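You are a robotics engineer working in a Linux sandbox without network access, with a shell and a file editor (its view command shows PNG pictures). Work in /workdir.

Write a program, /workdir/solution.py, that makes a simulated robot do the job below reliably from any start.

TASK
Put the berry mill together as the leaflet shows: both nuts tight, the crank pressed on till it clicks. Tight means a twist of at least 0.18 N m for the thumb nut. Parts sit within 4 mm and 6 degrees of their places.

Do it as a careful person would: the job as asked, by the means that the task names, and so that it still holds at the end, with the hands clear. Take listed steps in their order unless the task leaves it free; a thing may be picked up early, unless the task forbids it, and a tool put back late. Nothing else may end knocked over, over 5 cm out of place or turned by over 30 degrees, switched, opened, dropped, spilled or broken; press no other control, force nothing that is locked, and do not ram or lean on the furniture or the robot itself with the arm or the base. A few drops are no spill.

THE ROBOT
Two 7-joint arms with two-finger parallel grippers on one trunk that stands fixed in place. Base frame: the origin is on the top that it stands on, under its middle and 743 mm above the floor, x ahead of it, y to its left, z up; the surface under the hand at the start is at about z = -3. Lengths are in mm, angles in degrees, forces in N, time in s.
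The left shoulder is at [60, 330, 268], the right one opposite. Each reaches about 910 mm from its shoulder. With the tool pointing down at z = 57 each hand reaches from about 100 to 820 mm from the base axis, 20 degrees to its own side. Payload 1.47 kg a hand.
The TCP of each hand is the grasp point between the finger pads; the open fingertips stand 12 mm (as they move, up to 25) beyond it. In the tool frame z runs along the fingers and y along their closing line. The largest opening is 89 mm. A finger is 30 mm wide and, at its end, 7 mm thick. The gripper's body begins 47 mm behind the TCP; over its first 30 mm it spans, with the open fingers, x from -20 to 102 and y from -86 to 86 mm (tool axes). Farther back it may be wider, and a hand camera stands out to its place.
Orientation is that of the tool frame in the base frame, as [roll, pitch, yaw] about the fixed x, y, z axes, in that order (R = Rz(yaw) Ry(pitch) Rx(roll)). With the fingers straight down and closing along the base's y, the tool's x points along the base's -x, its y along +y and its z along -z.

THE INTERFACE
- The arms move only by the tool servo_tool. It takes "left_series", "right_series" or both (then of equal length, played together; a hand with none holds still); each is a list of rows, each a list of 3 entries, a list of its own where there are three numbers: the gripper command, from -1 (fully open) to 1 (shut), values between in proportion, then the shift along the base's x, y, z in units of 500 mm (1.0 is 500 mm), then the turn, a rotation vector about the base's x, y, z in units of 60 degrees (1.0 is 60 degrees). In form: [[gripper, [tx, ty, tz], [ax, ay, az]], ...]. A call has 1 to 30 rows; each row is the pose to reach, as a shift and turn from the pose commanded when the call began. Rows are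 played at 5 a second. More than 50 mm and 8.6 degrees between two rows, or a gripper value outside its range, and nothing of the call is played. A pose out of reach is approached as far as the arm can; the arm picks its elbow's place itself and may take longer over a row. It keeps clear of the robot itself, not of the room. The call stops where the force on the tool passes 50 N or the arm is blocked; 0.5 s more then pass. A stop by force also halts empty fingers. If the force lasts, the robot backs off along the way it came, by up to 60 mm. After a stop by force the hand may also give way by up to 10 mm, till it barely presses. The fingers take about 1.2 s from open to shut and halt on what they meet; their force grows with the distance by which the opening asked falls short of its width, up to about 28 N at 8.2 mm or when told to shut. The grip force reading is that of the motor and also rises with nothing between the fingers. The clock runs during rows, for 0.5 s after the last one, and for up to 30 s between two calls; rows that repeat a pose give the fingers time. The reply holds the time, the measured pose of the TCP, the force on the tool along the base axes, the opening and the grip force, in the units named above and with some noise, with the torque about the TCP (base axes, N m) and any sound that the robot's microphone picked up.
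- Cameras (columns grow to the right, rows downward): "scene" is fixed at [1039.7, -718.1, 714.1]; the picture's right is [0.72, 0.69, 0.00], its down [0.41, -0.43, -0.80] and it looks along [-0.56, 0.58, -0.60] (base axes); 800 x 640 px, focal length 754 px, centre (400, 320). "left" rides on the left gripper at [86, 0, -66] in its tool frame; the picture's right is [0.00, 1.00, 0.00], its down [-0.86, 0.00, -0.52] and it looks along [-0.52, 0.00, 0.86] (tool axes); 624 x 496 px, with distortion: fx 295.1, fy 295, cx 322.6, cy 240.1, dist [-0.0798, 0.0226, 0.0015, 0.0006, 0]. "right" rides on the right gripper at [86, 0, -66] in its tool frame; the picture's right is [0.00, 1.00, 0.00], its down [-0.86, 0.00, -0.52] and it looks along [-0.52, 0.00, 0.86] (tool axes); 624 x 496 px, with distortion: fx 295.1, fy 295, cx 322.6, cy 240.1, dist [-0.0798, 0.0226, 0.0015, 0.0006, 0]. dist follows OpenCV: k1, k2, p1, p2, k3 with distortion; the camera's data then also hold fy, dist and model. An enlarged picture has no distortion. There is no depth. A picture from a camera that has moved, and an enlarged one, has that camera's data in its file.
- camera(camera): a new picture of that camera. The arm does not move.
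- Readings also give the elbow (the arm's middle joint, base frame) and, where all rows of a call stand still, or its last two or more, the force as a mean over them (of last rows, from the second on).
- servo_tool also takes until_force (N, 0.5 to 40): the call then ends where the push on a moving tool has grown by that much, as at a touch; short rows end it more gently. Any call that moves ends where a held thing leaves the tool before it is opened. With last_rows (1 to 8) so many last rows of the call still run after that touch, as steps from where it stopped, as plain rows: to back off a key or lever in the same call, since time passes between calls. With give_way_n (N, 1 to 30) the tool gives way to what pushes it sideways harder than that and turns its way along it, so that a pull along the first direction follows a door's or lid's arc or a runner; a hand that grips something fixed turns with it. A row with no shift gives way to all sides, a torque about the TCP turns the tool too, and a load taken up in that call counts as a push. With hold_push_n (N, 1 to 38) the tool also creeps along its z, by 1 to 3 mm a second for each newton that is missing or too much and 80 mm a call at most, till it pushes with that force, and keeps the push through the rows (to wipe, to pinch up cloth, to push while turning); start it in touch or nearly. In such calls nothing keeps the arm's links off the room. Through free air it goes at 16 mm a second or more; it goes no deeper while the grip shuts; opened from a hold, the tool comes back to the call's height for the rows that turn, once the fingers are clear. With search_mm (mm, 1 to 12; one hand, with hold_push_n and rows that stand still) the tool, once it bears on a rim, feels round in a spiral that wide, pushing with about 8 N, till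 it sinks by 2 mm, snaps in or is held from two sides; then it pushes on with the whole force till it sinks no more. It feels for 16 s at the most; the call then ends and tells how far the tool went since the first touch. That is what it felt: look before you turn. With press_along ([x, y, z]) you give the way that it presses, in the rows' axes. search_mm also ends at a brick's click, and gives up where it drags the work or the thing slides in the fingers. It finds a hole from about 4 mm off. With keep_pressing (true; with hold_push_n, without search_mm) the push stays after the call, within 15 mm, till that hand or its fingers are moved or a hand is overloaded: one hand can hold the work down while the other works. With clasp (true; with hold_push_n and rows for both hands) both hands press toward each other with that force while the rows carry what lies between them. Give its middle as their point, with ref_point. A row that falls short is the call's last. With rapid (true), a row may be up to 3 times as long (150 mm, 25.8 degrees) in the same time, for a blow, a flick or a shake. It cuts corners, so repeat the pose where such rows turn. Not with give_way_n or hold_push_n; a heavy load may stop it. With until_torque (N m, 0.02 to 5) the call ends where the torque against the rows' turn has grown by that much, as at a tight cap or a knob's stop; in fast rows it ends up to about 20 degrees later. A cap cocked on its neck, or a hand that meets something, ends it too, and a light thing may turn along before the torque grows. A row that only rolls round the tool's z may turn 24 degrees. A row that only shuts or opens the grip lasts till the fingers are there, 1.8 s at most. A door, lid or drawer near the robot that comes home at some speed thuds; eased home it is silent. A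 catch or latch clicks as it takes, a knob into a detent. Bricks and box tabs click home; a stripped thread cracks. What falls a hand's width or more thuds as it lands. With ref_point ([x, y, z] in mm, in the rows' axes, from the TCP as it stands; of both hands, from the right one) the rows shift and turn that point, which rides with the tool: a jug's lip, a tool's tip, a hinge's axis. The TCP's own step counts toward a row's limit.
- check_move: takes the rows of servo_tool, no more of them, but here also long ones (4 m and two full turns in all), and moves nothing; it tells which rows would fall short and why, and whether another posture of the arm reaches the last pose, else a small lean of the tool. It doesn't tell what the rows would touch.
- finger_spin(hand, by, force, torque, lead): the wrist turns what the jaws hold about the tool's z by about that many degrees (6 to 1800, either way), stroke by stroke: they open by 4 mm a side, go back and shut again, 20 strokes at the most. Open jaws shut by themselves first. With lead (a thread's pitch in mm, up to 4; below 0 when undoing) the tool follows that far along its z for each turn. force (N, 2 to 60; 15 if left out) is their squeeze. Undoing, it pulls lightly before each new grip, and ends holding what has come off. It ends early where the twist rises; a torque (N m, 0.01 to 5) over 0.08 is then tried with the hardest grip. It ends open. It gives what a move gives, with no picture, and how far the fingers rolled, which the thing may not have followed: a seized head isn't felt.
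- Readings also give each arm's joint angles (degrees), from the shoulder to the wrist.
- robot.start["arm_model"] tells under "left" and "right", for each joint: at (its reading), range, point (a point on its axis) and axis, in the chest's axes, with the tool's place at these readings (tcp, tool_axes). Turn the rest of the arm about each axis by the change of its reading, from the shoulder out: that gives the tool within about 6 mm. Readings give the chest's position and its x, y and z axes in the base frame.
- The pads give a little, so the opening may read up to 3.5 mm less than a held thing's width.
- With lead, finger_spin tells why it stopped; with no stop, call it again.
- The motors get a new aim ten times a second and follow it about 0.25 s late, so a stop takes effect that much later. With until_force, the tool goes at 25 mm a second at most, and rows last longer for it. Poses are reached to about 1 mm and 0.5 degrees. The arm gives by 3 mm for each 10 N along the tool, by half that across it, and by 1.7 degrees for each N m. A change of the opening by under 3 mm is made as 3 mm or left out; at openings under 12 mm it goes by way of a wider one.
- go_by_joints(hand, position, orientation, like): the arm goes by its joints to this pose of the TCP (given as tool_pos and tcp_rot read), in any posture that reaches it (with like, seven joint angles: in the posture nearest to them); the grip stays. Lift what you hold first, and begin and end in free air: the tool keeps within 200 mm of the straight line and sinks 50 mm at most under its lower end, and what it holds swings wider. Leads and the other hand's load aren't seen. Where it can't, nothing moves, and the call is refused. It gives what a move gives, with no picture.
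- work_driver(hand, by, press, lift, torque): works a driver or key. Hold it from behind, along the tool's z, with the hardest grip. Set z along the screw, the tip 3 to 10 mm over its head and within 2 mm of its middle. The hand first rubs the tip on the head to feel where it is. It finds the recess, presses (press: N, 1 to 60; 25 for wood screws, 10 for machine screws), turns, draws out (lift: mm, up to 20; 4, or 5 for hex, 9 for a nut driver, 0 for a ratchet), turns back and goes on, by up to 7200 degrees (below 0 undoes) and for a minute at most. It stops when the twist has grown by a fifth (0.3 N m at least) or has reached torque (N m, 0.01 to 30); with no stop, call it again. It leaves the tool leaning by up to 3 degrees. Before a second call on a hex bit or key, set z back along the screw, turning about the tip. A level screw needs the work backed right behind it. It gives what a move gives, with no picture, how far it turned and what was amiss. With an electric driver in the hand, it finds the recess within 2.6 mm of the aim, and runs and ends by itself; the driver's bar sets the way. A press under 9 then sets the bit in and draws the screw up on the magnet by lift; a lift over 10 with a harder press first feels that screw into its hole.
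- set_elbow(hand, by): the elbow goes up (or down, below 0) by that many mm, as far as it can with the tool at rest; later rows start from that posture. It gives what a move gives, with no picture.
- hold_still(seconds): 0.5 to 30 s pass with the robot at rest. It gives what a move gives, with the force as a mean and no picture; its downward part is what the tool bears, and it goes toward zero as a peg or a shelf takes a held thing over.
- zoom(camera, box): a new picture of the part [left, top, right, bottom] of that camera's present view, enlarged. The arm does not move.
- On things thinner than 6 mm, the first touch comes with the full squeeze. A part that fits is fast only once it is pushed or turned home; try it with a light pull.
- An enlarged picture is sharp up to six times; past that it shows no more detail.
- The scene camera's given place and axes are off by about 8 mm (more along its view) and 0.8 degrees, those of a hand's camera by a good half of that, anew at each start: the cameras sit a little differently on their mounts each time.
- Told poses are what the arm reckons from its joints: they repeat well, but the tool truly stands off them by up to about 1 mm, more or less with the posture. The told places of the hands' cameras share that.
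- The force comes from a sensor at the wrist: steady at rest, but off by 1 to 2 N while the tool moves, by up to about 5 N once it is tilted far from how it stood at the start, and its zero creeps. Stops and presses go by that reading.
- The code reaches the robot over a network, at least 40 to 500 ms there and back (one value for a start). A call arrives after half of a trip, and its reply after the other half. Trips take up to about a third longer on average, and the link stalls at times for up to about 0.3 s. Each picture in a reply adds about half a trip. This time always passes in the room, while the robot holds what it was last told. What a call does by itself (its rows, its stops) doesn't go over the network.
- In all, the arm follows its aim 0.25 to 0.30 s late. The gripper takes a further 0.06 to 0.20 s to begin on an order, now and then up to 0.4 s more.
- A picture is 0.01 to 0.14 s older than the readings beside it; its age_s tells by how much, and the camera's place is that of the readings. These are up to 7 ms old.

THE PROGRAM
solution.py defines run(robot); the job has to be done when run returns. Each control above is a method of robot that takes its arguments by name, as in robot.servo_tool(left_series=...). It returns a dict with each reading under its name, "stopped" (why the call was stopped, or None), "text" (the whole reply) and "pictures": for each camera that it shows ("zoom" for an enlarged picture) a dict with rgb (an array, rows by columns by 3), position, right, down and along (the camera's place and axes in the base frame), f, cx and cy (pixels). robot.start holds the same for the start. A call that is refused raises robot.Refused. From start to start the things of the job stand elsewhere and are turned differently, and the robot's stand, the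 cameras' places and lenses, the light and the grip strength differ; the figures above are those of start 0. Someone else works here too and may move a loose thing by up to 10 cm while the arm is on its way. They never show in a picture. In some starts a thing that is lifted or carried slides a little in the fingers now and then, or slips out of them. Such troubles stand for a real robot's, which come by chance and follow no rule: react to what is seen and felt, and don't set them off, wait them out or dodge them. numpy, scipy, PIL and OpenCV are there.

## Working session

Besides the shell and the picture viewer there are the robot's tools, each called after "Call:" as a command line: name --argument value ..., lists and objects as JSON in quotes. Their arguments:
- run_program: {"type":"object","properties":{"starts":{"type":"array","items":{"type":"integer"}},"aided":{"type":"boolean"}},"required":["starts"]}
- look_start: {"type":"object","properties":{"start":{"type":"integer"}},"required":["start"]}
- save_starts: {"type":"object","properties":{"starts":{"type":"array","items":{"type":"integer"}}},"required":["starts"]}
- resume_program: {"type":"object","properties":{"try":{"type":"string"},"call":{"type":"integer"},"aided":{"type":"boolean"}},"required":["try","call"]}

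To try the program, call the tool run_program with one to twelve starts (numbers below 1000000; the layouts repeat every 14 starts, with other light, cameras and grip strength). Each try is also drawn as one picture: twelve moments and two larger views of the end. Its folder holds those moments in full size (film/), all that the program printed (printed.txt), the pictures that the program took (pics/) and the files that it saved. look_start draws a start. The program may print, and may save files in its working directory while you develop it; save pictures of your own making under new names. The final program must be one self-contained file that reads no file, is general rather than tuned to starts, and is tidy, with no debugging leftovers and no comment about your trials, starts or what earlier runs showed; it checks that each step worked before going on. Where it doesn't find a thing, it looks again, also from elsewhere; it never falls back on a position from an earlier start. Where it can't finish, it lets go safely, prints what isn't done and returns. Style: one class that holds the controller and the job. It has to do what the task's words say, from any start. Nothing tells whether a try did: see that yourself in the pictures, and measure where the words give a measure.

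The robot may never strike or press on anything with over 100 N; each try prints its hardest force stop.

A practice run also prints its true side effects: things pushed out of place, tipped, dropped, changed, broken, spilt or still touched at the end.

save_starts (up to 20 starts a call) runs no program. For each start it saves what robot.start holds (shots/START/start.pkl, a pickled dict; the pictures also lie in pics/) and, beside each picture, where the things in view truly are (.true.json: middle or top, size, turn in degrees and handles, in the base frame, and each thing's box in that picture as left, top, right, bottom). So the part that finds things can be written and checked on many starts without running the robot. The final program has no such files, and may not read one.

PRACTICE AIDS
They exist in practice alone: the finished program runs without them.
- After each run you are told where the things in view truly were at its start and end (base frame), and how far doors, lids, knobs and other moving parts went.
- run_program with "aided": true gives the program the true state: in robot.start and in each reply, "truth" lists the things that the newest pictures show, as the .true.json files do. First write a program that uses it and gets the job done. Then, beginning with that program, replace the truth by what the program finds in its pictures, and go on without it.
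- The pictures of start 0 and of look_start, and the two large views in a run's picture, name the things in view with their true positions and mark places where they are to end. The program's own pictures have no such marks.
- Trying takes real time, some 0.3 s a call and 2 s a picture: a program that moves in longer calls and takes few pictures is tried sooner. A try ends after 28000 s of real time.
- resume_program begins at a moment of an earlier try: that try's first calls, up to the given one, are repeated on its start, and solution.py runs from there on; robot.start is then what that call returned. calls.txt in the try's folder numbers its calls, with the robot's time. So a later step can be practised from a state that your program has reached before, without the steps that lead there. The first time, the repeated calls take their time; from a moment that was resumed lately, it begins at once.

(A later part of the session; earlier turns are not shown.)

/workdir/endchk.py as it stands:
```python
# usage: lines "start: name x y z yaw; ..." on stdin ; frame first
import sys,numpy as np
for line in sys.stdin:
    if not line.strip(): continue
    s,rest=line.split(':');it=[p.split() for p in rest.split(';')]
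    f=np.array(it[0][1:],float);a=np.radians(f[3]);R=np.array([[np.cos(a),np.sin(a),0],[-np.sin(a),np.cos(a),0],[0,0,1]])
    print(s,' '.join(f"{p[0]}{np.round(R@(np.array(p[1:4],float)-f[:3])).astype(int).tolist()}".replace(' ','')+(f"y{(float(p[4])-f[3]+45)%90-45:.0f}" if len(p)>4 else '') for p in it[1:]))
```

```bash
cd /workdir && python endchk.py <<'E'
3129: f 356 103 68 41; pan 366 89 30 41; L 379 96 96; S 343 119 96; cap 310 64 116 41; cap 401 142 116 41; hop 356 103 140 -139; nut 310 63 137; nut 402 143 137; cr 461 169 65 -59
3130: f 489 -248 66 7; pan 492 -264 29 7; L 504 -266 93; S 488 -228 93; cap 431 -255 113 -173; cap 547 -240 113 -173; hop 489 -247 136 -173; nut 547 -240 133; nut 431 -255 133; cr 609 -252 63 101
3131: f 291 -104 65 -131; pan 279 -92 29 -131; L 268 -100 93; S 307 -116 93; cap 253 -148 112 48; cap 330 -59 112 -131; hop 292 -104 136 -131; nut 330 -59 133; nut 253 -148 133; cr 199 -180 62 136
3132: f 278 18 62 89; pan 294 17 27 89; L 298 29 89; S 259 17 89; cap 280 74 108 89; cap 277 -40 108 -92; hop 278 18 131 -91; nut 280 75 128; nut 277 -40 128; cr 300 133 59 -8
3133: f 525 -68 65 169; pan 526 -51 30 170; L 516 -47 92; S 522 -87 92; cap 469 -57 111 169; cap 582 -78 111 169; hop 526 -67 134 170; nut 581 -78 131; nut 468 -57 131; cr 414 -28 63 77
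3134: f 443 -196 62 -83; pan 426 -198 26 -83; L 425 -211 90; S 463 -194 90; cap 451 -255 109 97; cap 436 -138 109 -83; hop 444 -197 133 -83; nut 450 -255 130; nut 436 -138 130; cr 437 -316 60 -173
3135: f 503 -192 62 142; pan 514 -178 24 142; L 505 -168 91; S 490 -209 91; cap 552 -231 111 -38; cap 454 -155 111 142; hop 503 -192 136 142; nut 454 -155 133; nut 552 -230 133; cr 417 -99 59 -126
E
cat src/g_motion.py
```

```text
3129 pan[-2,-17,-38]y0 L[13,-20,28] S[1,21,28] cap[-60,1,48]y0 cap[60,0,48]y0 hop[0,0,72]y0 nut[-61,0,69] nut[61,0,69] cr[123,-19,-3]y-10
3130 pan[1,-16,-37]y0 L[13,-20,27] S[1,20,27] cap[-58,0,47]y0 cap[59,1,47]y0 hop[0,1,70]y0 nut[59,1,67] nut[-58,0,67] cr[119,-19,-3]y4
3131 pan[-1,-17,-36]y0 L[12,-20,28] S[-1,20,28] cap[58,0,47]y-1 cap[-60,0,47]y0 hop[-1,1,71]y0 nut[-60,0,68] nut[58,0,68] cr[118,-20,-3]y-3
3132 pan[-1,-16,-35]y0 L[11,-20,27] S[-1,19,27] cap[56,-1,46]y0 cap[-58,0,46]y-1 hop[0,0,69]y0 nut[57,-1,66] nut[-58,0,66] cr[115,-20,-3]y-7
3133 pan[2,-17,-35]y1 L[13,-19,27] S[-1,19,27] cap[57,0,46]y0 cap[-58,-1,46]y0 hop[-1,-1,69]y1 nut[-57,-1,66] nut[58,0,66] cr[117,-18,-2]y-2
3134 pan[0,-17,-36]y0 L[13,-20,28] S[0,20,28] cap[60,1,47]y0 cap[-58,0,47]y0 hop[1,1,71]y0 nut[59,0,68] nut[-58,0,68] cr[118,-21,-2]y0
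3135 pan[0,-18,-38]y0 L[13,-20,29] S[0,21,29] cap[-63,1,49]y0 cap[61,1,49]y0 hop[0,0,74]y0 nut[61,1,71] nut[-62,0,71] cr[125,-20,-3]y2
# -------------------------------------------------------------------- job

CAMERAS = (*HANDS, "scene")
SWIVELS = (0, 35, -35, 70, -70)
ARM_MARGIN = 12.0
MOST_ROWS = 30
FALLS_SHORT = "the tool falls short"
HARDEST = 5.5  # the cost of a step beyond which the frame is better moved
NUT_TORQUE = 0.3  # N m, well over the 0.18 that counts as tight
OVERVIEWS = [(150, -170), (450, -330), (720, -150)]
FURTHER_OVERVIEWS = [(600, -560), (200, -580), (450, -30), (20, -120), (900, -200)]
STEEP_DIPS, LOW_DIPS = (70, 55, 40), (55, 70, 40)  # angles below level to look at, the liked one first
SURE, FAIRLY_SURE, STILL_THERE = 0.55, 0.4, 0.3  # how well edges and colours have to suit a thing
SLIPS = [turn(Y, angle) for angle in (0, 6, -6, 13, -13)] + [shift(x=6), shift(x=-6), shift(z=6)]


def cheapest(ways):
    return sorted(ways, key=lambda way: way.cost)


def solid(things):
    return [(thing.shape, thing.place) for thing in things]


class MillBuilder:
    """Controls the two arms and puts the mill together. A step that fails raises RuntimeError."""

    def __init__(self, robot):
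        self.robot, self.now = robot, dict(robot.start)
        self.mishaps = (RuntimeError, ValueError, robot.Refused)
        self.opening = {hand: self.width(hand) for hand in HANDS}
        self.aim = {hand: self.tool(hand) for hand in HANDS}
        self.load = {hand: None for hand in HANDS}
        self.rest, self.first_figure = {}, np.vstack([self.figure(hand) for hand in HANDS])
        self.things, self.room = [], []
        self.table, self.scale = 0.0, USUAL_SCALE
        self.frame = self.outline = self.leaflet = self.wall = None
        self.views, self.floor = [], 285.0
        self.mounts = {camera: np.eye(4) for camera in CAMERAS}
        self.tints = {camera: [] for camera in CAMERAS}
        self.way_out = {hand: [] for hand in HANDS}
        self.out_of_reach = {hand: [] for hand in HANDS}
        self.heard, self.keep_clear = [], []
        self.random = np.random.default_rng(0)

    # ---------------------------------------------------------- readings

    def call(self, control, **arguments):
        reply = getattr(self.robot, control)(**arguments)
        self.now.update(reply)
        self.heard += [line for line in reply["text"].splitlines() if line.startswith("heard")]
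        for hand, thing in self.load.items():
            if thing:
                thing.place = self.tool(hand) @ thing.hold
                if "left the tool" in (reply.get("stopped") or ""):
                    self.aim[hand] = self.tool(hand)
                    self.feel_hold(hand)
                    raise RuntimeError(f"the {thing.kind.name} slid in the fingers")
        return reply

    def feel_hold(self, hand):
        """Breaks off if the fingers have closed too far to be holding their part."""
        thing = self.load[hand]
        if self.width(hand) < max(thing.grip.width * self.scale - 6, 0.3):
            self.miss(thing, "has slipped out of the fingers")

    def miss(self, thing, how):
        """Notes that a thing has to be looked for again, first on what is beneath it, and breaks off the step."""
        self.load = {hand: None if load is thing else load for hand, load in self.load.items()}
        middle = apply(thing.place, thing.shape.middle)
        ground = middle[2] - cast(self.bodies(thing), middle, -Z[None])[0][0]
        thing.place = moved(thing.place, min(max(ground, self.table) - bottom(thing.shape, thing.place), 0) * Z)
        thing.lost = True
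        raise RuntimeError(f"the {thing.kind.name} {how}")

    def tool(self, hand):
        rotation = Rotation.from_euler("xyz", self.now[hand + "_tcp_rot"], degrees=True)
        return pose(self.now[hand + "_tool_pos"], rotation.as_matrix())

    def joints(self, hand):
        return np.array(self.now[hand + "_joint angles"])

    def width(self, hand):
        return self.now[hand + "_grip_width"]

    def force(self, hand):
        return np.array(self.now[hand + "_force"])

    def unloaded(self, hand):
        """Where the tool would stand if nothing pushed it."""
        tool = self.tool(hand)
        return tool @ pose(-(self.force(hand) @ tool[:3, :3]) * (0.15, 0.15, 0.3))

    # -------------------------------------------------- what is in the way

    def bodies(self, *without):
        """The room and the things in it, but for those named and those in the hands."""
        return self.room + solid(thing for thing in self.things if thing not in (*without, *self.load.values()))

    def scenery(self, *without):
        """What may hide something in a picture."""
        return self.room[1:] + solid(thing for thing in self.things if thing not in without and not thing.lost)

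    def mill(self):
        """The frame and the parts that sit in it."""
        return [thing for thing in self.things if thing.seat is not None]

    def loose(self):
        return [thing for thing in self.things if thing.seat is None and thing.kind.seats]

    def gear(self, hand):
        """The gripper and what it holds, as balls in the tool frame."""
        balls, load = hand_balls(self.width(hand)), self.load[hand]
        if load:
            points = apply(load.hold, skin(load.shape))
            balls = np.vstack([balls, np.c_[points, np.full(len(points), 2.0)]])
        return balls

    def figure(self, hand, joints=None, loaded=True):
        """An arm with its column and gripper, as balls in the base frame."""
        frames = link_frames(hand, self.joints(hand) if joints is None else joints)
        gear = self.gear(hand) if loaded else hand_balls(self.width(hand))
        tool = self.tool(hand)[None] if joints is None else tool_of(*frames)
        return np.vstack([column(hand), np.c_[arm_centres(hand, *frames)[0], ARM_BALLS[:, 3]],
                          np.c_[carried(tool, gear)[0], gear[:, 3]]])

    def arm_gaps(self, hand, joints, bodies, partner, gear=None):
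        """For each posture, how much room the arm has to spare; with `gear`, the gripper too."""
        frames = link_frames(hand, joints)
        arm, radii = arm_centres(hand, *frames), ARM_BALLS[:, 3]
        balls = hand_balls(WIDEST) if gear is None else gear
        ends, own, fore = carried(tool_of(*frames), balls), column(hand), ARM_LINKS >= 3
        gaps = [body_gaps(arm[:, ARM_LINKS > 0], radii[ARM_LINKS > 0], bodies) - ARM_MARGIN,
                ball_gaps(arm, radii, partner[:, :3], partner[:, 3]) - ARM_MARGIN,
                ball_gaps(ends, balls[:, 3], partner[:, :3], partner[:, 3]) - ARM_MARGIN,
                ball_gaps(ends, balls[:, 3], own[:, :3], own[:, 3]) - ARM_MARGIN,
                ball_gaps(arm[:, fore], radii[fore], own[:, :3], own[:, 3]) - ARM_MARGIN,
                ball_gaps(ends, balls[:, 3], arm[:, ARM_LINKS < 4], radii[ARM_LINKS < 4]) - ARM_MARGIN,
                ball_gaps(arm[:, ARM_LINKS > 3], radii[ARM_LINKS > 3],
                          arm[:, ARM_LINKS < 2], radii[ARM_LINKS < 2]) - ARM_MARGIN]
        if gear is not None:
            gaps.append(body_gaps(ends, balls[:, 3], bodies))
        return np.min(gaps, axis=0)

    def postures(self, hand, chains, bodies, partner=None):
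        """For chains of tool poses (n, steps, 4, 4): costs (inf where none fits) and the postures along them."""
        partner = self.figure(other(hand), self.rest.get(other(hand))) if partner is None else partner
        tools = np.repeat(chains, len(SWIVELS), axis=0)
        found, costs = np.zeros((*tools.shape[:2], 7)), np.zeros(len(tools))
        alive = np.arange(len(tools))
        joints = seed_postures(hand, chains[:, 0], SWIVELS) if len(tools) else None
        for step in range(tools.shape[1]):
            if len(alive):
                joints, solved = solve_joints(hand, tools[alive, step], joints, wrap_wrist=step == 0)
                alive, joints = alive[solved], joints[solved]
            if len(alive):
                gaps = self.arm_gaps(hand, joints, bodies, partner)
                costs[alive] = np.maximum(costs[alive], awkwardness(joints) + tightness(gaps))
                found[alive, step] = joints
                alive, joints = alive[gaps > 0], joints[gaps > 0]
        costs = np.where(np.isin(np.arange(len(tools)), alive), costs, np.inf).reshape(-1, len(SWIVELS))
        best = np.arange(len(chains)) * len(SWIVELS) + costs.argmin(1)
        return costs.min(1), found[best]

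    # ------------------------------------------------------------ moving

    def glide(self, hand, *poses, speed=120.0, wait=1, **options):
        """Moves the tool along straight lines at about `speed` mm a second; returns why it was stopped, if it was."""
        command, steps = float(np.clip(1 - 2 * self.opening[hand] / WIDEST, -1, 1)), []
        for last, goal in zip((self.aim[hand], *poses), poses):
            distance, angle = apart(last, goal)
            count = int(max(distance, angle * 6) / (speed / 5)) + 1
            steps += [blend(last, goal, number / count) for number in range(1, count + 1)]
        steps += steps[-1:] * wait
        for first in range(0, len(steps), MOST_ROWS):
            some = steps[first:first + MOST_ROWS]
            rows = [[command, (step[:3] / 500).tolist(), (step[3:] / 60).tolist()]
                    for step in (gap(self.aim[hand], each) for each in some)]
            stopped = self.call("servo_tool", **{hand + "_series": rows}, **options)["stopped"]
            if not (stopped or "hold_push_n" in options) and apart(self.unloaded(hand), some[-1])[0] > 10:
                stopped = FALLS_SHORT
                self.out_of_reach[hand].append(steps[-1])
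            self.aim[hand] = self.unloaded(hand) if stopped or "hold_push_n" in options else some[-1]
            if stopped:
                return stopped
        return None

    def touch(self, hand, goal, speed=25.0, force=3.0):
        """Moves the tool toward the goal; tells whether it met something, twice in the same place."""
        last = None
        while self.glide(hand, goal, speed=speed if last is None else min(speed, 12), until_force=force):
            if last is not None and apart(last, self.aim[hand])[0] < 1.5:
                return True
            last = self.aim[hand]
        return False

    def set_grip(self, hand, opening):
        if abs(opening - self.opening[hand]) > 0.5:
            self.opening[hand] = float(np.clip(opening, 0, WIDEST))
            self.glide(hand, self.aim[hand], wait=3 + int(abs(self.width(hand) - opening) / 14))

    def route(self, hand, goal):
        """Postures by which the arm gets to the goal posture through free air, or None."""
        start, bodies, gear = self.joints(hand), self.bodies(), self.gear(hand)
        partner = self.figure(other(hand))
        ends = np.array([start, goal])
        need = np.minimum(self.arm_gaps(hand, ends, bodies, partner, gear) - 2, 22)
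        upright = forward(hand, ends)[:, 2, 2].max() + (0.2 if self.load[hand] else 1.0)
        floor = min(self.floor, lowest(forward(hand, ends), gear).min()) - 8

        def free(joints):
            aside = np.linalg.norm((joints[:, None] - ends) * JOINT_WEIGHTS, axis=2)
            wanted = np.minimum((need + 1.5 * aside).min(1), np.maximum(need.min(), 0) + 22).clip(None, 22)
            tools = forward(hand, joints)
            return ((self.arm_gaps(hand, joints, bodies, partner, gear) >= np.minimum(wanted, eager))
                    & (tools[:, 2, 2] <= upright) & (lowest(tools, gear) > floor))

        for count, spread, links, eager in ((0, 0, 0, 22), (50, 14, 0, 22), (120, 25, 5, 12), (300, 45, 8, 4)):
            between = start + self.random.uniform(-0.1, 1.1, (count, 1)).clip(0, 1) * (goal - start)
            between += self.random.normal(0, spread, (count, 7)) * (1, 0.7, 0.7, 0.7, 0.4, 0.5, 1)
            between += self.random.uniform(0, 35, (count, 2)) @ [(0, -1, 0, 0, 0, 1, 0), (0, 0, 0, -1, 0, 1, 0)]
            between = np.vstack([between.clip(LOWEST, HIGHEST), escapes(hand, ends, count // 5, self.random)])
            path = shortest_path(np.vstack([ends, between[free(between)]]) if count else ends, links, free)
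            if path is not None:
                return path if len(path) < 4 else shortest_path(np.vstack([ends, path[1:-1]]), len(path), free)
        return None

    def swing(self, hand, goal):
        """One joint move. Where the robot will not make it, the tool is led along the same way."""
        tool = forward(hand, goal)[0]
        angles = Rotation.from_matrix(tool[:3, :3]).as_euler("xyz", degrees=True)
        try:
            stopped = self.call("go_by_joints", hand=hand, position=tool[:3, 3].tolist(),
                                orientation=angles.tolist(), like=goal.tolist())["stopped"]
            self.aim[hand] = self.tool(hand)
        except self.robot.Refused:
            stopped = self.glide(hand, *forward(hand, np.linspace(self.joints(hand), goal, 7)[1:]), speed=180)
        if stopped:
            reached = self.toward_wall(self.figure(hand))
            if "leant on" in self.now["text"] and reached > -45:
                self.set_wall(reached - 3)
            raise RuntimeError(f"the {hand} arm was stopped on its way")

    def travel(self, hand, goal, needed=True):
        """Brings the arm to a posture through free air; tells whether there is a way, unless one is needed."""
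        self.withdraw(hand)
        for _ in range(3):
            path = self.route(hand, goal)
            if path is None:
                break
            for posture in (end for start, stop in zip(path, path[1:]) for end in legs(hand, start, stop)):
                self.swing(hand, posture)
                if np.abs(self.joints(hand) - posture).max() > 12:
                    break
            else:
                return True
        there = max(apart(self.tool(hand), forward(hand, goal)[0])) < 5
        if needed and not there:
            raise RuntimeError(f"the {hand} arm finds no free way")
        return there

    def choose_rest(self, hand):
        """A folded posture in which the arm leaves the table to the other one."""
        folds = np.array([(heading, lift, 0, elbow, 0, 180 - elbow - lift, 0) for heading in range(-100, 91, 10)
                          for lift, elbow in ((-50, 150), (-50, 125), (-30, 100), (-20, 80), (-5, 60))], float)
        gaps = self.arm_gaps(hand, folds, self.bodies(), column(other(hand)), hand_balls(WIDEST))
        inward, low = np.clip(folds[:, 0] / 60 + 0.6, 0, 1), np.maximum(620 - forward(hand, folds)[:, 2, 3], 0)
        worth = np.minimum(gaps, 22) - np.abs(folds[:, 0] + 70) / 30 + folds[:, 3] / 20 - inward * low / 30
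        worth += np.minimum(-apply(inverse(self.wall), forward(hand, folds)[:, :3, 3])[:, 1], 220) / 15
        self.rest[hand] = folds[worth.argmax()]

    def parked(self, hand):
        return np.abs(self.joints(hand) - self.rest[hand]).max() < 8

    def make_way_for(self, hand):
        """Parks the other arm."""
        if not self.parked(other(hand)):
            self.travel(other(hand), self.rest[other(hand)])

    def withdraw(self, hand):
        """Leads the tool back into free air by the way that was noted when it went in."""
        poses, self.way_out[hand] = self.way_out[hand], self.way_out[hand][-1:]
        if poses:
            self.glide(hand, *poses, speed=80)
        self.way_out[hand] = []

    def begin(self, ways, alone=True):
        """Brings a hand to the start of the first of the ways that it can get to; returns that way."""
        barred = []
        for way in ways:
            if len(barred) < 5 and all(np.abs(way.joints[0] - each).max() > 25 for each in barred):
                if alone:
                    self.make_way_for(way.hand)
                self.withdraw(way.hand)
                if not self.load[way.hand]:
                    self.set_grip(way.hand, way.opening)
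                if self.travel(way.hand, way.joints[0], needed=False):
                    return way
                barred.append(way.joints[0])
        raise RuntimeError("no hand finds a free way to the work")
```

View /workdir/runs/060_start3134/film.png

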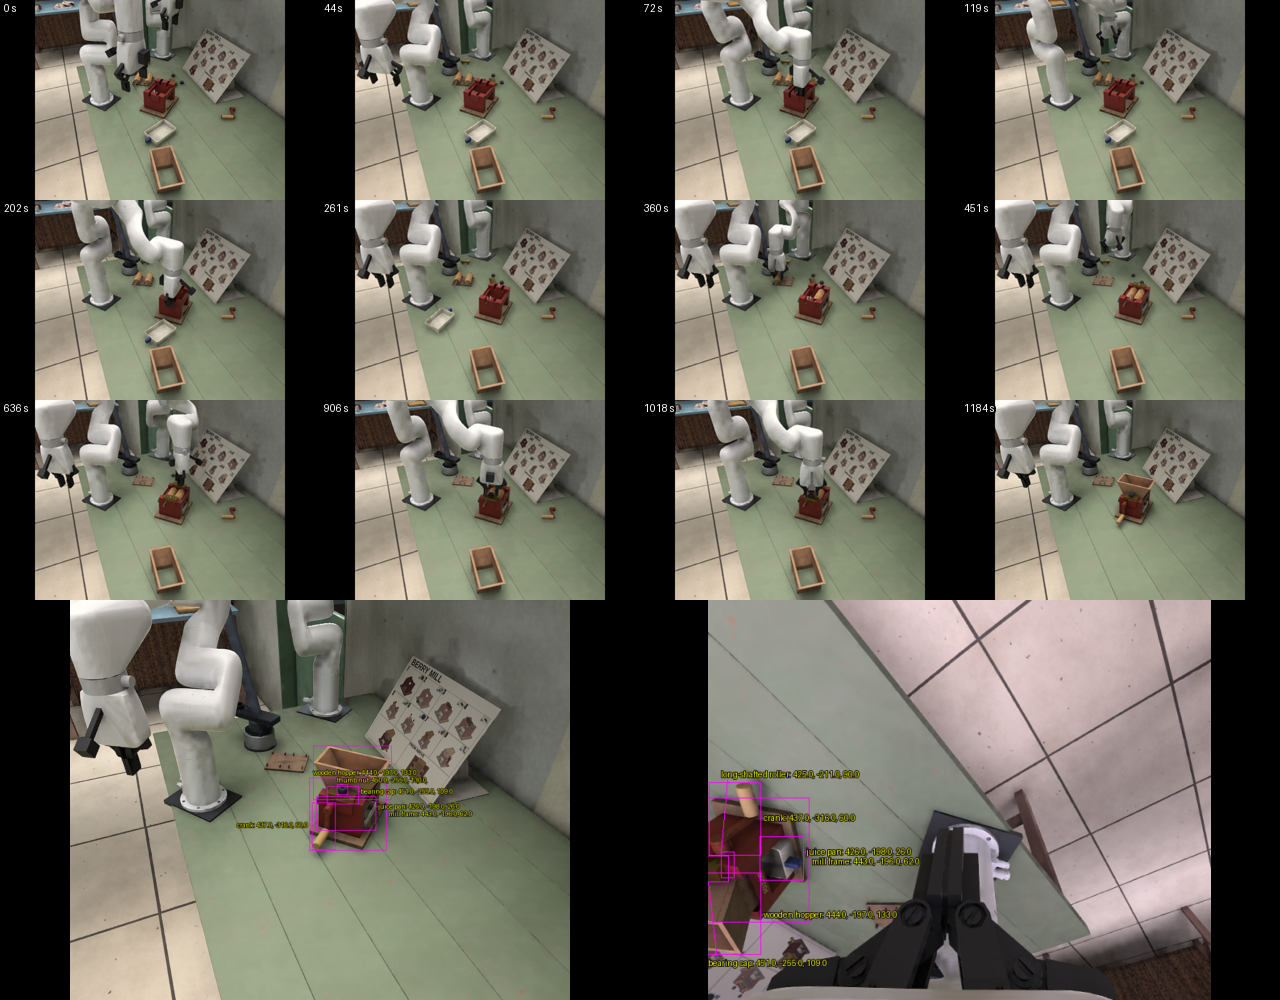

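```bash
cd /workdir && ls runs/060_start3134 && awk 'NF>4' runs/060_start3134/calls.txt | cut -c1-220 | head -30; cat src/x_log.py | head -60; cat src/x_dev.py | head -70
```

```text
calls.txt
film
film.png
pics
printed.txt
solution.py
import traceback,resource,sys
class Log(Dev):
    T=None;nchk=0
    def call(s,control,**k):
        s.ncall=getattr(s,'ncall',0)+1;t=time.time()
        if s.now['time_s']-getattr(s,'tstep',0)>900: s.tstep=s.now['time_s'];raise TimeoutError('step too long')
        try: r=MillBuilder.call(s,control,**k)
        except s.robot.Refused as e: print(s.ncall,'REFUSED',control,e,np.round(k.get('position',0)),np.round(k.get('like',0)));raise
        except RuntimeError: s.line(control,k,s.now);raise
        s.simt=getattr(s,'simt',0)+time.time()-t
        if control!='zoom': s.line(control,k,r)
        return r
    def line(s,control,k,r):
        h=k.get('hand') or ('left' if 'left_series' in k else 'right')
        print(' .',s.ncall,control[:5],{a[:7]:(np.round(b,1).tolist() if isinstance(b,list) else b) for a,b in k.items() if 'series' not in a and a not in('position','orientation','like','hand')} or '','STOP' if r['stopped'] else '',h[0],r[h+'_tool_pos'],'F',r[h+'_force'],'w',r[h+'_grip_width'],'q',np.round(r[h+'_joint angles']).astype(int).tolist(),'DEV%d'%np.abs(s.joints(h)-k['like']).max() if 'like' in k and np.abs(s.joints(h)-k['like']).max()>6 else '',[l.split('; the commanded')[0].replace('the force on the tool changed by as much as was asked','touch') for l in r['text'].split('\n') if not l.startswith(('left','right','time','chest','stops so','fingers rolled','strokes'))] or '')
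    def look(s,camera,*a):
        v=MillBuilder.look(s,camera,*a);p=dict(s.now['pictures']['zoom']);p['rgb']=cv2.imencode('.png',p['rgb'])[1]
        s.lastraw=dict(camera=camera,picture=p,mount=s.mounts[camera],balls=np.vstack([s.figure(h,loaded=False) for h in HANDS]),table=v.table,truth=s.now.get('truth'),tool={h:s.tool(h) for h in HANDS},width={h:s.width(h) for h in HANDS},call=s.ncall)
        v.raw=s.lastraw;return v
    def err(s,kind,place):
        c=apply(place,build(kind.solids,s.scale).middle);T=[t for t in s.lastraw['truth'] or [] if NAMES.get(t['name']) is kind]
        if not T: return f'at {c.round(1)}'
        t=min(T,key=lambda t:np.linalg.norm(c-t['centre']));ax=place[:3,0]
        dy=(bearing(ax)-t['yaw']+45)%90-45
        return f"err {(c-t['centre']).round(1)} yaw {dy:.1f} tilt {t['tilt']}"
    def keep(s,tag,kind,before,after,without=None,**more):
        os.makedirs('chk',exist_ok=True);s.nchk+=1
        pickle.dump(dict(tag=tag,raw=s.lastraw,kind=kind.name,before=before,after=after,scale=s.scale,table=s.table,leaf=(s.leaflet.place,s.leaflet.scale),others=[(t.kind.name,t.place) for t in s.things if t is not without and not t.lost],**more),open(f'chk/{s.nchk:03}.pkl','wb'));return f'#{s.nchk}'
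    def wrap(s,name,hand,thing,*a):
        b=thing.place;SC.clear();res='ok'
        try: return getattr(MillBuilder,name)(s,hand,*a)
        except RuntimeError as e: res='FAIL '+str(e);raise
        finally: print(name,s.keep(name,thing.kind,b,thing.place,thing,hand=hand),thing.kind.name,res,'moved %.1f %.1f'%apart(b,thing.place),'sup',np.round(SC.get('sup',[]),2).tolist()[-6:],'agr',np.round(SC.get('agr',[0])[-1],2),s.err(thing.kind,thing.place))
    def sight(s,h,t,sp): return s.wrap('sight',h,t,t,sp)
    def check_hold(s,h): return s.wrap('check_hold',h,s.load[h])
    def go_round(s,*a):
        for h in MillBuilder.go_round(s,*a):
            if getattr(s,'seating',None): t=s.seating;SC.clear()
            try: yield h
            finally:
                if getattr(s,'seating',None): print('seatview',s.keep('seat',t.kind,t.place,t.place,t),'lost',t.lost,s.off(t))
    def off(s,t): return gap(np.eye(4),inverse(s.frame.place@s.sized(t.seats[len(t.seats)//2]))@t.place).round(1)
    def check_seat(s,t,h=None):
        s.seating=t
        try: r=MillBuilder.check_seat(s,t,h)
        finally: s.seating=None
        print('check_seat',t.kind.name,'ok' if r else 'FAIL','sup',np.round(SC.get('sup',[]),2).tolist()[-6:],'off',s.off(t),s.err(t.kind,t.place));return r
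    def check_neighbours(s,h):
        SC.clear()
        try: MillBuilder.check_neighbours(s,h)
        finally: print('neigh',s.keep('neigh',FRAME,s.frame.place,s.frame.place),[round(float(a),2) for a,b in SC.get('agr',[]) if b>.8])
    def candidates(s,kind,view,spot,*a):
        r=MillBuilder.candidates(s,kind,view,spot,*a)
        if view not in s.views: print('close',s.keep('close',kind,pose(spot),r[0].place if r else pose(spot),level=a[0]),kind.name,[(round(float(x.rating),2),x.flips) for x in r[:4]],s.err(kind,r[0].place) if r else spot.round())
        return r
    def examine(s,kind,guess,d):
        r=MillBuilder.examine(s,kind,guess,d)
        if r.place is not None and (d or r.rating<SURE): print('examine',s.keep('exam',kind,guess,r.place),kind.name,'%.2f'%r.rating,s.err(kind,r.place),'up',r.place[2,:3].round(2),'bottom %.1f'%(bottom(build(kind.solids,s.scale),r.place)-s.table))
        return r
    def glide(s,h,*a,**k):

import pickle,time,builtins,os
_f=open('dev.txt' if os.path.exists('printed.txt') or 'runs' in os.getcwd() else '/dev/stdout','a') if 'runs' in os.getcwd() or os.path.exists('printed.txt') else __import__('sys').stdout
def print(*a): builtins.print(*a,file=_f,flush=True)
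NAMES={'mill frame':FRAME,'juice pan':PAN,'long-shafted roller':LONG_ROLLER,'short-shafted roller':SHORT_ROLLER,'bearing cap':CAP,'thumb nut':NUT,'wooden hopper':HOPPER,'crank':CRANK,'roller cradle':CRADLE,'leaflet':LEAFLET}
def true_place(t,s,z0):
    k=NAMES[t['name']];c=np.array(t['centre'],float)
    sh=build(k.solids,s if k is not LEAFLET else t['size'][0]/420)
    R=turn(Z,t['yaw'])
    if k in(LONG_ROLLER,SHORT_ROLLER): R=turn(Z,t['yaw']+90)
    if k is CRANK: R=turn(Z,t['yaw']-90)@turn(X,90)
    return sh,moved(R,c-R[:3,:3]@sh.middle)
class Dev(MillBuilder):
    quiet=False
    def __init__(s,robot):
        cv2.setNumThreads(1)
        if 'left_tool_pos' not in robot.start: robot.start.update(robot.hold_still(seconds=.5))
        MillBuilder.__init__(s,robot)
    def call(s,control,**k):
        t=time.time()
        try: r=MillBuilder.call(s,control,**k)
        except s.robot.Refused as e: print('REFUSED',control,e,np.round(k.get('position',0)),np.round(k.get('like',0)));raise
        h=k.get('hand') or ('left' if 'left_series' in k else 'right' if 'right_series' in k else getattr(s,'lasth','right'));s.lasth=h
        if 'left_tool_pos' in r and not s.quiet:
            print(control[:5],{a:(np.round(b).astype(int).tolist() if isinstance(b,list) else b) for a,b in k.items() if 'series' not in a and a not in('position','orientation','like','hand')},'STOP' if r['stopped'] else '',h[0],r[h+'_tool_pos'],r[h+'_tcp_rot'],'F',r[h+'_force'],'M',r[h+'_moment'],'w',r[h+'_grip_width'],r[h+'_grasp_force'],'q',np.round(r[h+'_joint angles']).astype(int).tolist(),[l for l in r['text'].split('\n') if not l.startswith(('left','right','time','chest'))])
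        return r
    def look(s,camera,*a):
        v=MillBuilder.look(s,camera,*a);s.raw=getattr(s,'raw',[]);v.no=len(s.raw)
        s.raw.append(dict(camera=camera,picture=s.now['pictures']['zoom'],balls=np.vstack([s.figure(h,loaded=False) for h in HANDS]),truth=s.now.get('truth'),full=not a,tool={h:s.tool(h) for h in HANDS}));return v
    def truth(s,T):
        f=[t for t in T if t['name']=='mill frame'][0];s.scale=f['size'][0]/200;s.table=f['foot_top_z'][0]
        s.things=[]
        for t in T:
            sh,p=true_place(t,s.scale,s.table);s.things.append(Record(kind=NAMES[t['name']],shape=sh,place=p,seat=None,seats=None,hold=None,grip=None,lost=False,tried=[]))
        s.frame=s.of(FRAME)[0];s.frame.seat=np.eye(4);s.things.sort(key=lambda t:t is not s.frame);s.room=fixtures(s.table)
        s.wall=shift(y=2000);s.floor=130
        for l in s.of(LEAFLET): s.room.append((build([box((-3000,3000),(100,400),(-800,2000),WHITE)]),l.place));s.wall=l.place@shift(y=100)
        for h in HANDS: s.choose_rest(h)
    def of(s,k): return [t for t in s.things if t.kind is k]
    def shot(s,h,tag,box=None):
        r=s.robot.zoom(camera=h,box=box) if box else s.robot.camera(camera=h)
        c=dict(list(r['pictures'].values())[0]);c['tag']=tag;c['hand']=h;c['tool']=s.tool(h) if h in HANDS else None;c['truth']=r.get('truth');c['width']=s.width(h) if h in HANDS else 0
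        s.log=getattr(s,'log',[])+[c];pickle.dump(s.log,open('log.pkl','wb'));return c
    def zoomat(s,h,tag,P,rad):
        c=s.tool(h)@CAMERA_MOUNT if h in HANDS else None
        if h in HANDS: d=apply(inverse(c),P);f,cx,cy,W,H=285,322.6,240.1,624,496
        else:
            c=s.robot.start['pictures']['scene'];d=np.array([c['right'],c['down'],c['along']])@(P-np.array(c['position']));f,cx,cy,W,H=c['f'],400,320,800,640
        u,v=d[:2]/d[2]*f+[cx,cy];r=f*rad/d[2]
        return s.shot(h,tag,[int(max(0,u-r*1.25)),int(max(0,v-r)),int(min(W,u+r*1.25)),int(min(H,v+r))])
    def tour(s,h,tag,P,rad,views):
        for az,el,d in views:
            T=looking_at(P,d,az,el);o=s.free_ways(h,[Record(chain=np.array([T]),opening=s.width(h),cost=0)],s.bodies())
            if not o: print('skip',tag,az,el);continue
            try: s.travel(h,o[0].joints[0])
            except RuntimeError as e: print(e);continue
            s.call('hold_still',seconds=.5);s.zoomat(h,tag,P,rad)
    def alltruth(s):
        T={}
        for c in('scene','left','right'):
            for t in s.robot.camera(camera=c)['truth']: T[t['name'],tuple(t['centre'])]=t
        return list(T.values())
```

```bash
cd /workdir && ./mk.sh x_log.py && tail -15 src/x_log.py
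```

```text
def refine(*a,**k):
    r=_refine(*a,**k);SC.setdefault('sup',[]).append(r[1]);return r
def agreement(*a,**k):
    r=_agreement(*a,**k);SC.setdefault('agr',[]).append(r);return r
_print=print;M=[]
def print(*a):
    _print(*a)
    if M and str(a[0]).startswith('Trouble'):
        M[0].dump()
        if not isinstance(sys.exception(),RuntimeError): _print(traceback.format_exc())
def run(robot):
    m=Log(robot);m.t0=time.time();M.append(m)
    try: m.build_mill()
    except Exception: print(traceback.format_exc());builtins.print('CRASH')
    m.stamp('end')
```

Call:
run_program --starts '[3134,3130,3129]' --aided true

```text
start 3134: the program ran to its end; ended at 1127 s after 522 calls; force stops 0; side effects: none; picture: runs/061_start3134/film.png
truly, at the start (base frame, mm): mill frame middle [355.0, -199.0, 62.0], turned -85.0 degrees; juice pan middle [469.0, -398.0, 12.0], turned -15.0 degrees; long-shafted roller middle [122.0, -81.0, 21.0], turned -158.0 degrees; short-shafted roller middle [180.0, -41.0, 21.0], turned -158.0 degrees; bearing cap middle [23.0, 148.0, 8.0], turned -62.0 degrees; bearing cap middle [320.0, 16.0, 8.0], turned -128.0 degrees; wooden hopper middle [604.0, -566.0, 38.0], turned -135.0 degrees; thumb nut middle [276.0, 97.0, 3.0], turned -115.0 degrees; thumb nut middle [363.0, 49.0, 3.0], turned 78.0 degrees; crank middle [693.0, -88.0, 5.0], turned -60.0 degrees; leaflet middle [505.0, 165.0, 128.0], turned -39.0 degrees; roller cradle middle [147.0, -55.0, 5.0], turned -68.0 degrees
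truly, at the end (base frame, mm): mill frame middle [445.0, -200.0, 62.0], turned -82.0 degrees; juice pan middle [448.0, -200.0, 111.0], turned -84.0 degrees; long-shafted roller middle [122.0, -81.0, 21.0], turned -158.0 degrees; short-shafted roller middle [180.0, -41.0, 21.0], turned -158.0 degrees; bearing cap middle [23.0, 148.0, 8.0], turned -62.0 degrees; bearing cap middle [320.0, 16.0, 8.0], turned -128.0 degrees; wooden hopper middle [604.0, -566.0, 38.0], turned -135.0 degrees; thumb nut middle [276.0, 97.0, 3.0], turned -115.0 degrees; thumb nut middle [363.0, 49.0, 3.0], turned 78.0 degrees; crank middle [693.0, -88.0, 5.0], turned -60.0 degrees
CRASH

start 3130: the program ran to its end; ended at 1088 s after 443 calls; force stops 0; side effects: none; picture: runs/061_start3130/film.png
truly, at the start (base frame, mm): mill frame middle [491.0, -247.0, 66.0], turned 8.0 degrees; juice pan middle [603.0, -43.0, 15.0], turned 129.0 degrees; long-shafted roller middle [277.0, -122.0, 24.0], turned -84.0 degrees; short-shafted roller middle [255.0, -56.0, 24.0], turned -84.0 degrees; bearing cap middle [412.0, -42.0, 12.0], turned -56.0 degrees; bearing cap middle [189.0, 75.0, 12.0], turned 18.0 degrees; wooden hopper middle [912.0, -210.0, 41.0], turned -112.0 degrees; thumb nut middle [329.0, -276.0, 6.0], turned -137.0 degrees; thumb nut middle [540.0, 95.0, 6.0], turned 21.0 degrees; crank middle [851.0, -69.0, 9.0], turned -6.0 degrees; leaflet middle [613.0, 232.0, 127.0], turned -7.0 degrees; roller cradle middle [259.0, -91.0, 8.0], turned 6.0 degrees
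truly, at the end (base frame, mm): mill frame middle [490.0, -247.0, 66.0], turned 7.0 degrees; juice pan middle [490.0, -264.0, 29.0], turned 7.0 degrees; long-shafted roller middle [505.0, -265.0, 93.0], turned -83.0 degrees; short-shafted roller middle [489.0, -227.0, 93.0], turned -83.0 degrees; bearing cap middle [432.0, -255.0, 113.0], turned -173.0 degrees; bearing cap middle [547.0, -240.0, 113.0], turned 7.0 degrees; wooden hopper middle [490.0, -247.0, 136.0], turned -173.0 degrees; thumb nut middle [548.0, -240.0, 133.0], turned 0.0 degrees; thumb nut middle [432.0, -255.0, 133.0], turned 91.0 degrees; crank middle [610.0, -252.0, 63.0], turned -84.0 degrees

start 3129: the program ran to its end; ended at 1283 s after 517 calls; force stops 0; side effects: none; picture: runs/061_start3129/film.png
truly, at the start (base frame, mm): mill frame middle [404.0, 14.0, 68.0], turned 46.0 degrees; juice pan middle [272.0, 144.0, 15.0], turned 46.0 degrees; long-shafted roller middle [507.0, 390.0, 25.0], turned 130.0 degrees; short-shafted roller middle [564.0, 345.0, 25.0], turned 130.0 degrees; bearing cap middle [347.0, 199.0, 12.0], turned 49.0 degrees; bearing cap middle [292.0, 367.0, 12.0], turned 59.0 degrees; wooden hopper middle [139.0, -83.0, 42.0], turned -51.0 degrees; thumb nut middle [519.0, 106.0, 6.0], turned -15.0 degrees; thumb nut middle [682.0, 446.0, 6.0], turned 26.0 degrees; crank middle [274.0, -128.0, 9.0], turned -141.0 degrees; leaflet middle [593.0, -99.0, 135.0], turned -137.0 degrees; roller cradle middle [540.0, 374.0, 8.0], turned -140.0 degrees
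truly, at the end (base frame, mm): mill frame middle [356.0, 105.0, 68.0], turned 41.0 degrees; juice pan middle [367.0, 91.0, 30.0], turned 41.0 degrees; long-shafted roller middle [379.0, 98.0, 96.0], turned -49.0 degrees; short-shafted roller middle [343.0, 120.0, 96.0], turned 131.0 degrees; bearing cap middle [311.0, 65.0, 116.0], turned 41.0 degrees; bearing cap middle [402.0, 144.0, 116.0], turned 41.0 degrees; wooden hopper middle [356.0, 104.0, 140.0], turned -139.0 degrees; thumb nut middle [401.0, 145.0, 137.0], turned -31.0 degrees; thumb nut middle [310.0, 64.0, 137.0], turned -61.0 degrees; crank middle [461.0, 170.0, 65.0], turned -52.0 degrees
```

```bash
cd /workdir && cp solution.py log_build.py && cp final_v5.py solution.py; for s in 3134 3130 3129; do echo == $s; grep -n "Trouble\|REFUSED\|leant\|blocked" runs/061_start$s/dev.txt | cut -c1-330 | head -24; done
```

```text
== 3134
132:Trouble: the pan has slipped out of the fingers.
180:Trouble: the pan is not where it was.
217:246 REFUSED go_by_joints it found no way there; nothing moved [ 75. 286. 727.] [-17. -63.  13.  75. -11. 111.  68.]
266:Trouble: the pan is not where it was.
289: . 325 go_by  STOP l [29.9, 164.1, 462.8] F [0.0, -0.3, 0.6] w 27.7 q [75, -65, 13, 124, 4, 103, 44] DEV107 ['the left forearm leant on something, up to 99 N', 'hardest press of base, trunk or arm so far: 96 N', 'stopped (left hand): the arm was blocked (forearm on something outside)']
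290:Trouble: the left arm was stopped on its way.
343: . 382 go_by  STOP l [51.4, 111.9, 391.5] F [-1.2, 0.2, 0.2] w 27.7 q [91, -35, 12, 120, -11, 111, -19] DEV22 ['hardest press of base, trunk or arm so far: 96 N', 'stopped (left hand): the arm was blocked (arm near the other arm)']
344:Trouble: the left arm was stopped on its way.
== 3130
== 3129
7:13 REFUSED go_by_joints it found no way there; nothing moved [ 177. -345.  526.] [-26. -56.   6. 105.   2. 121. -47.]
51:73 REFUSED go_by_joints it found no way there; nothing moved [ 178. -406.  565.] [-23. -62.   4. 108. -10. 107.  14.]
```

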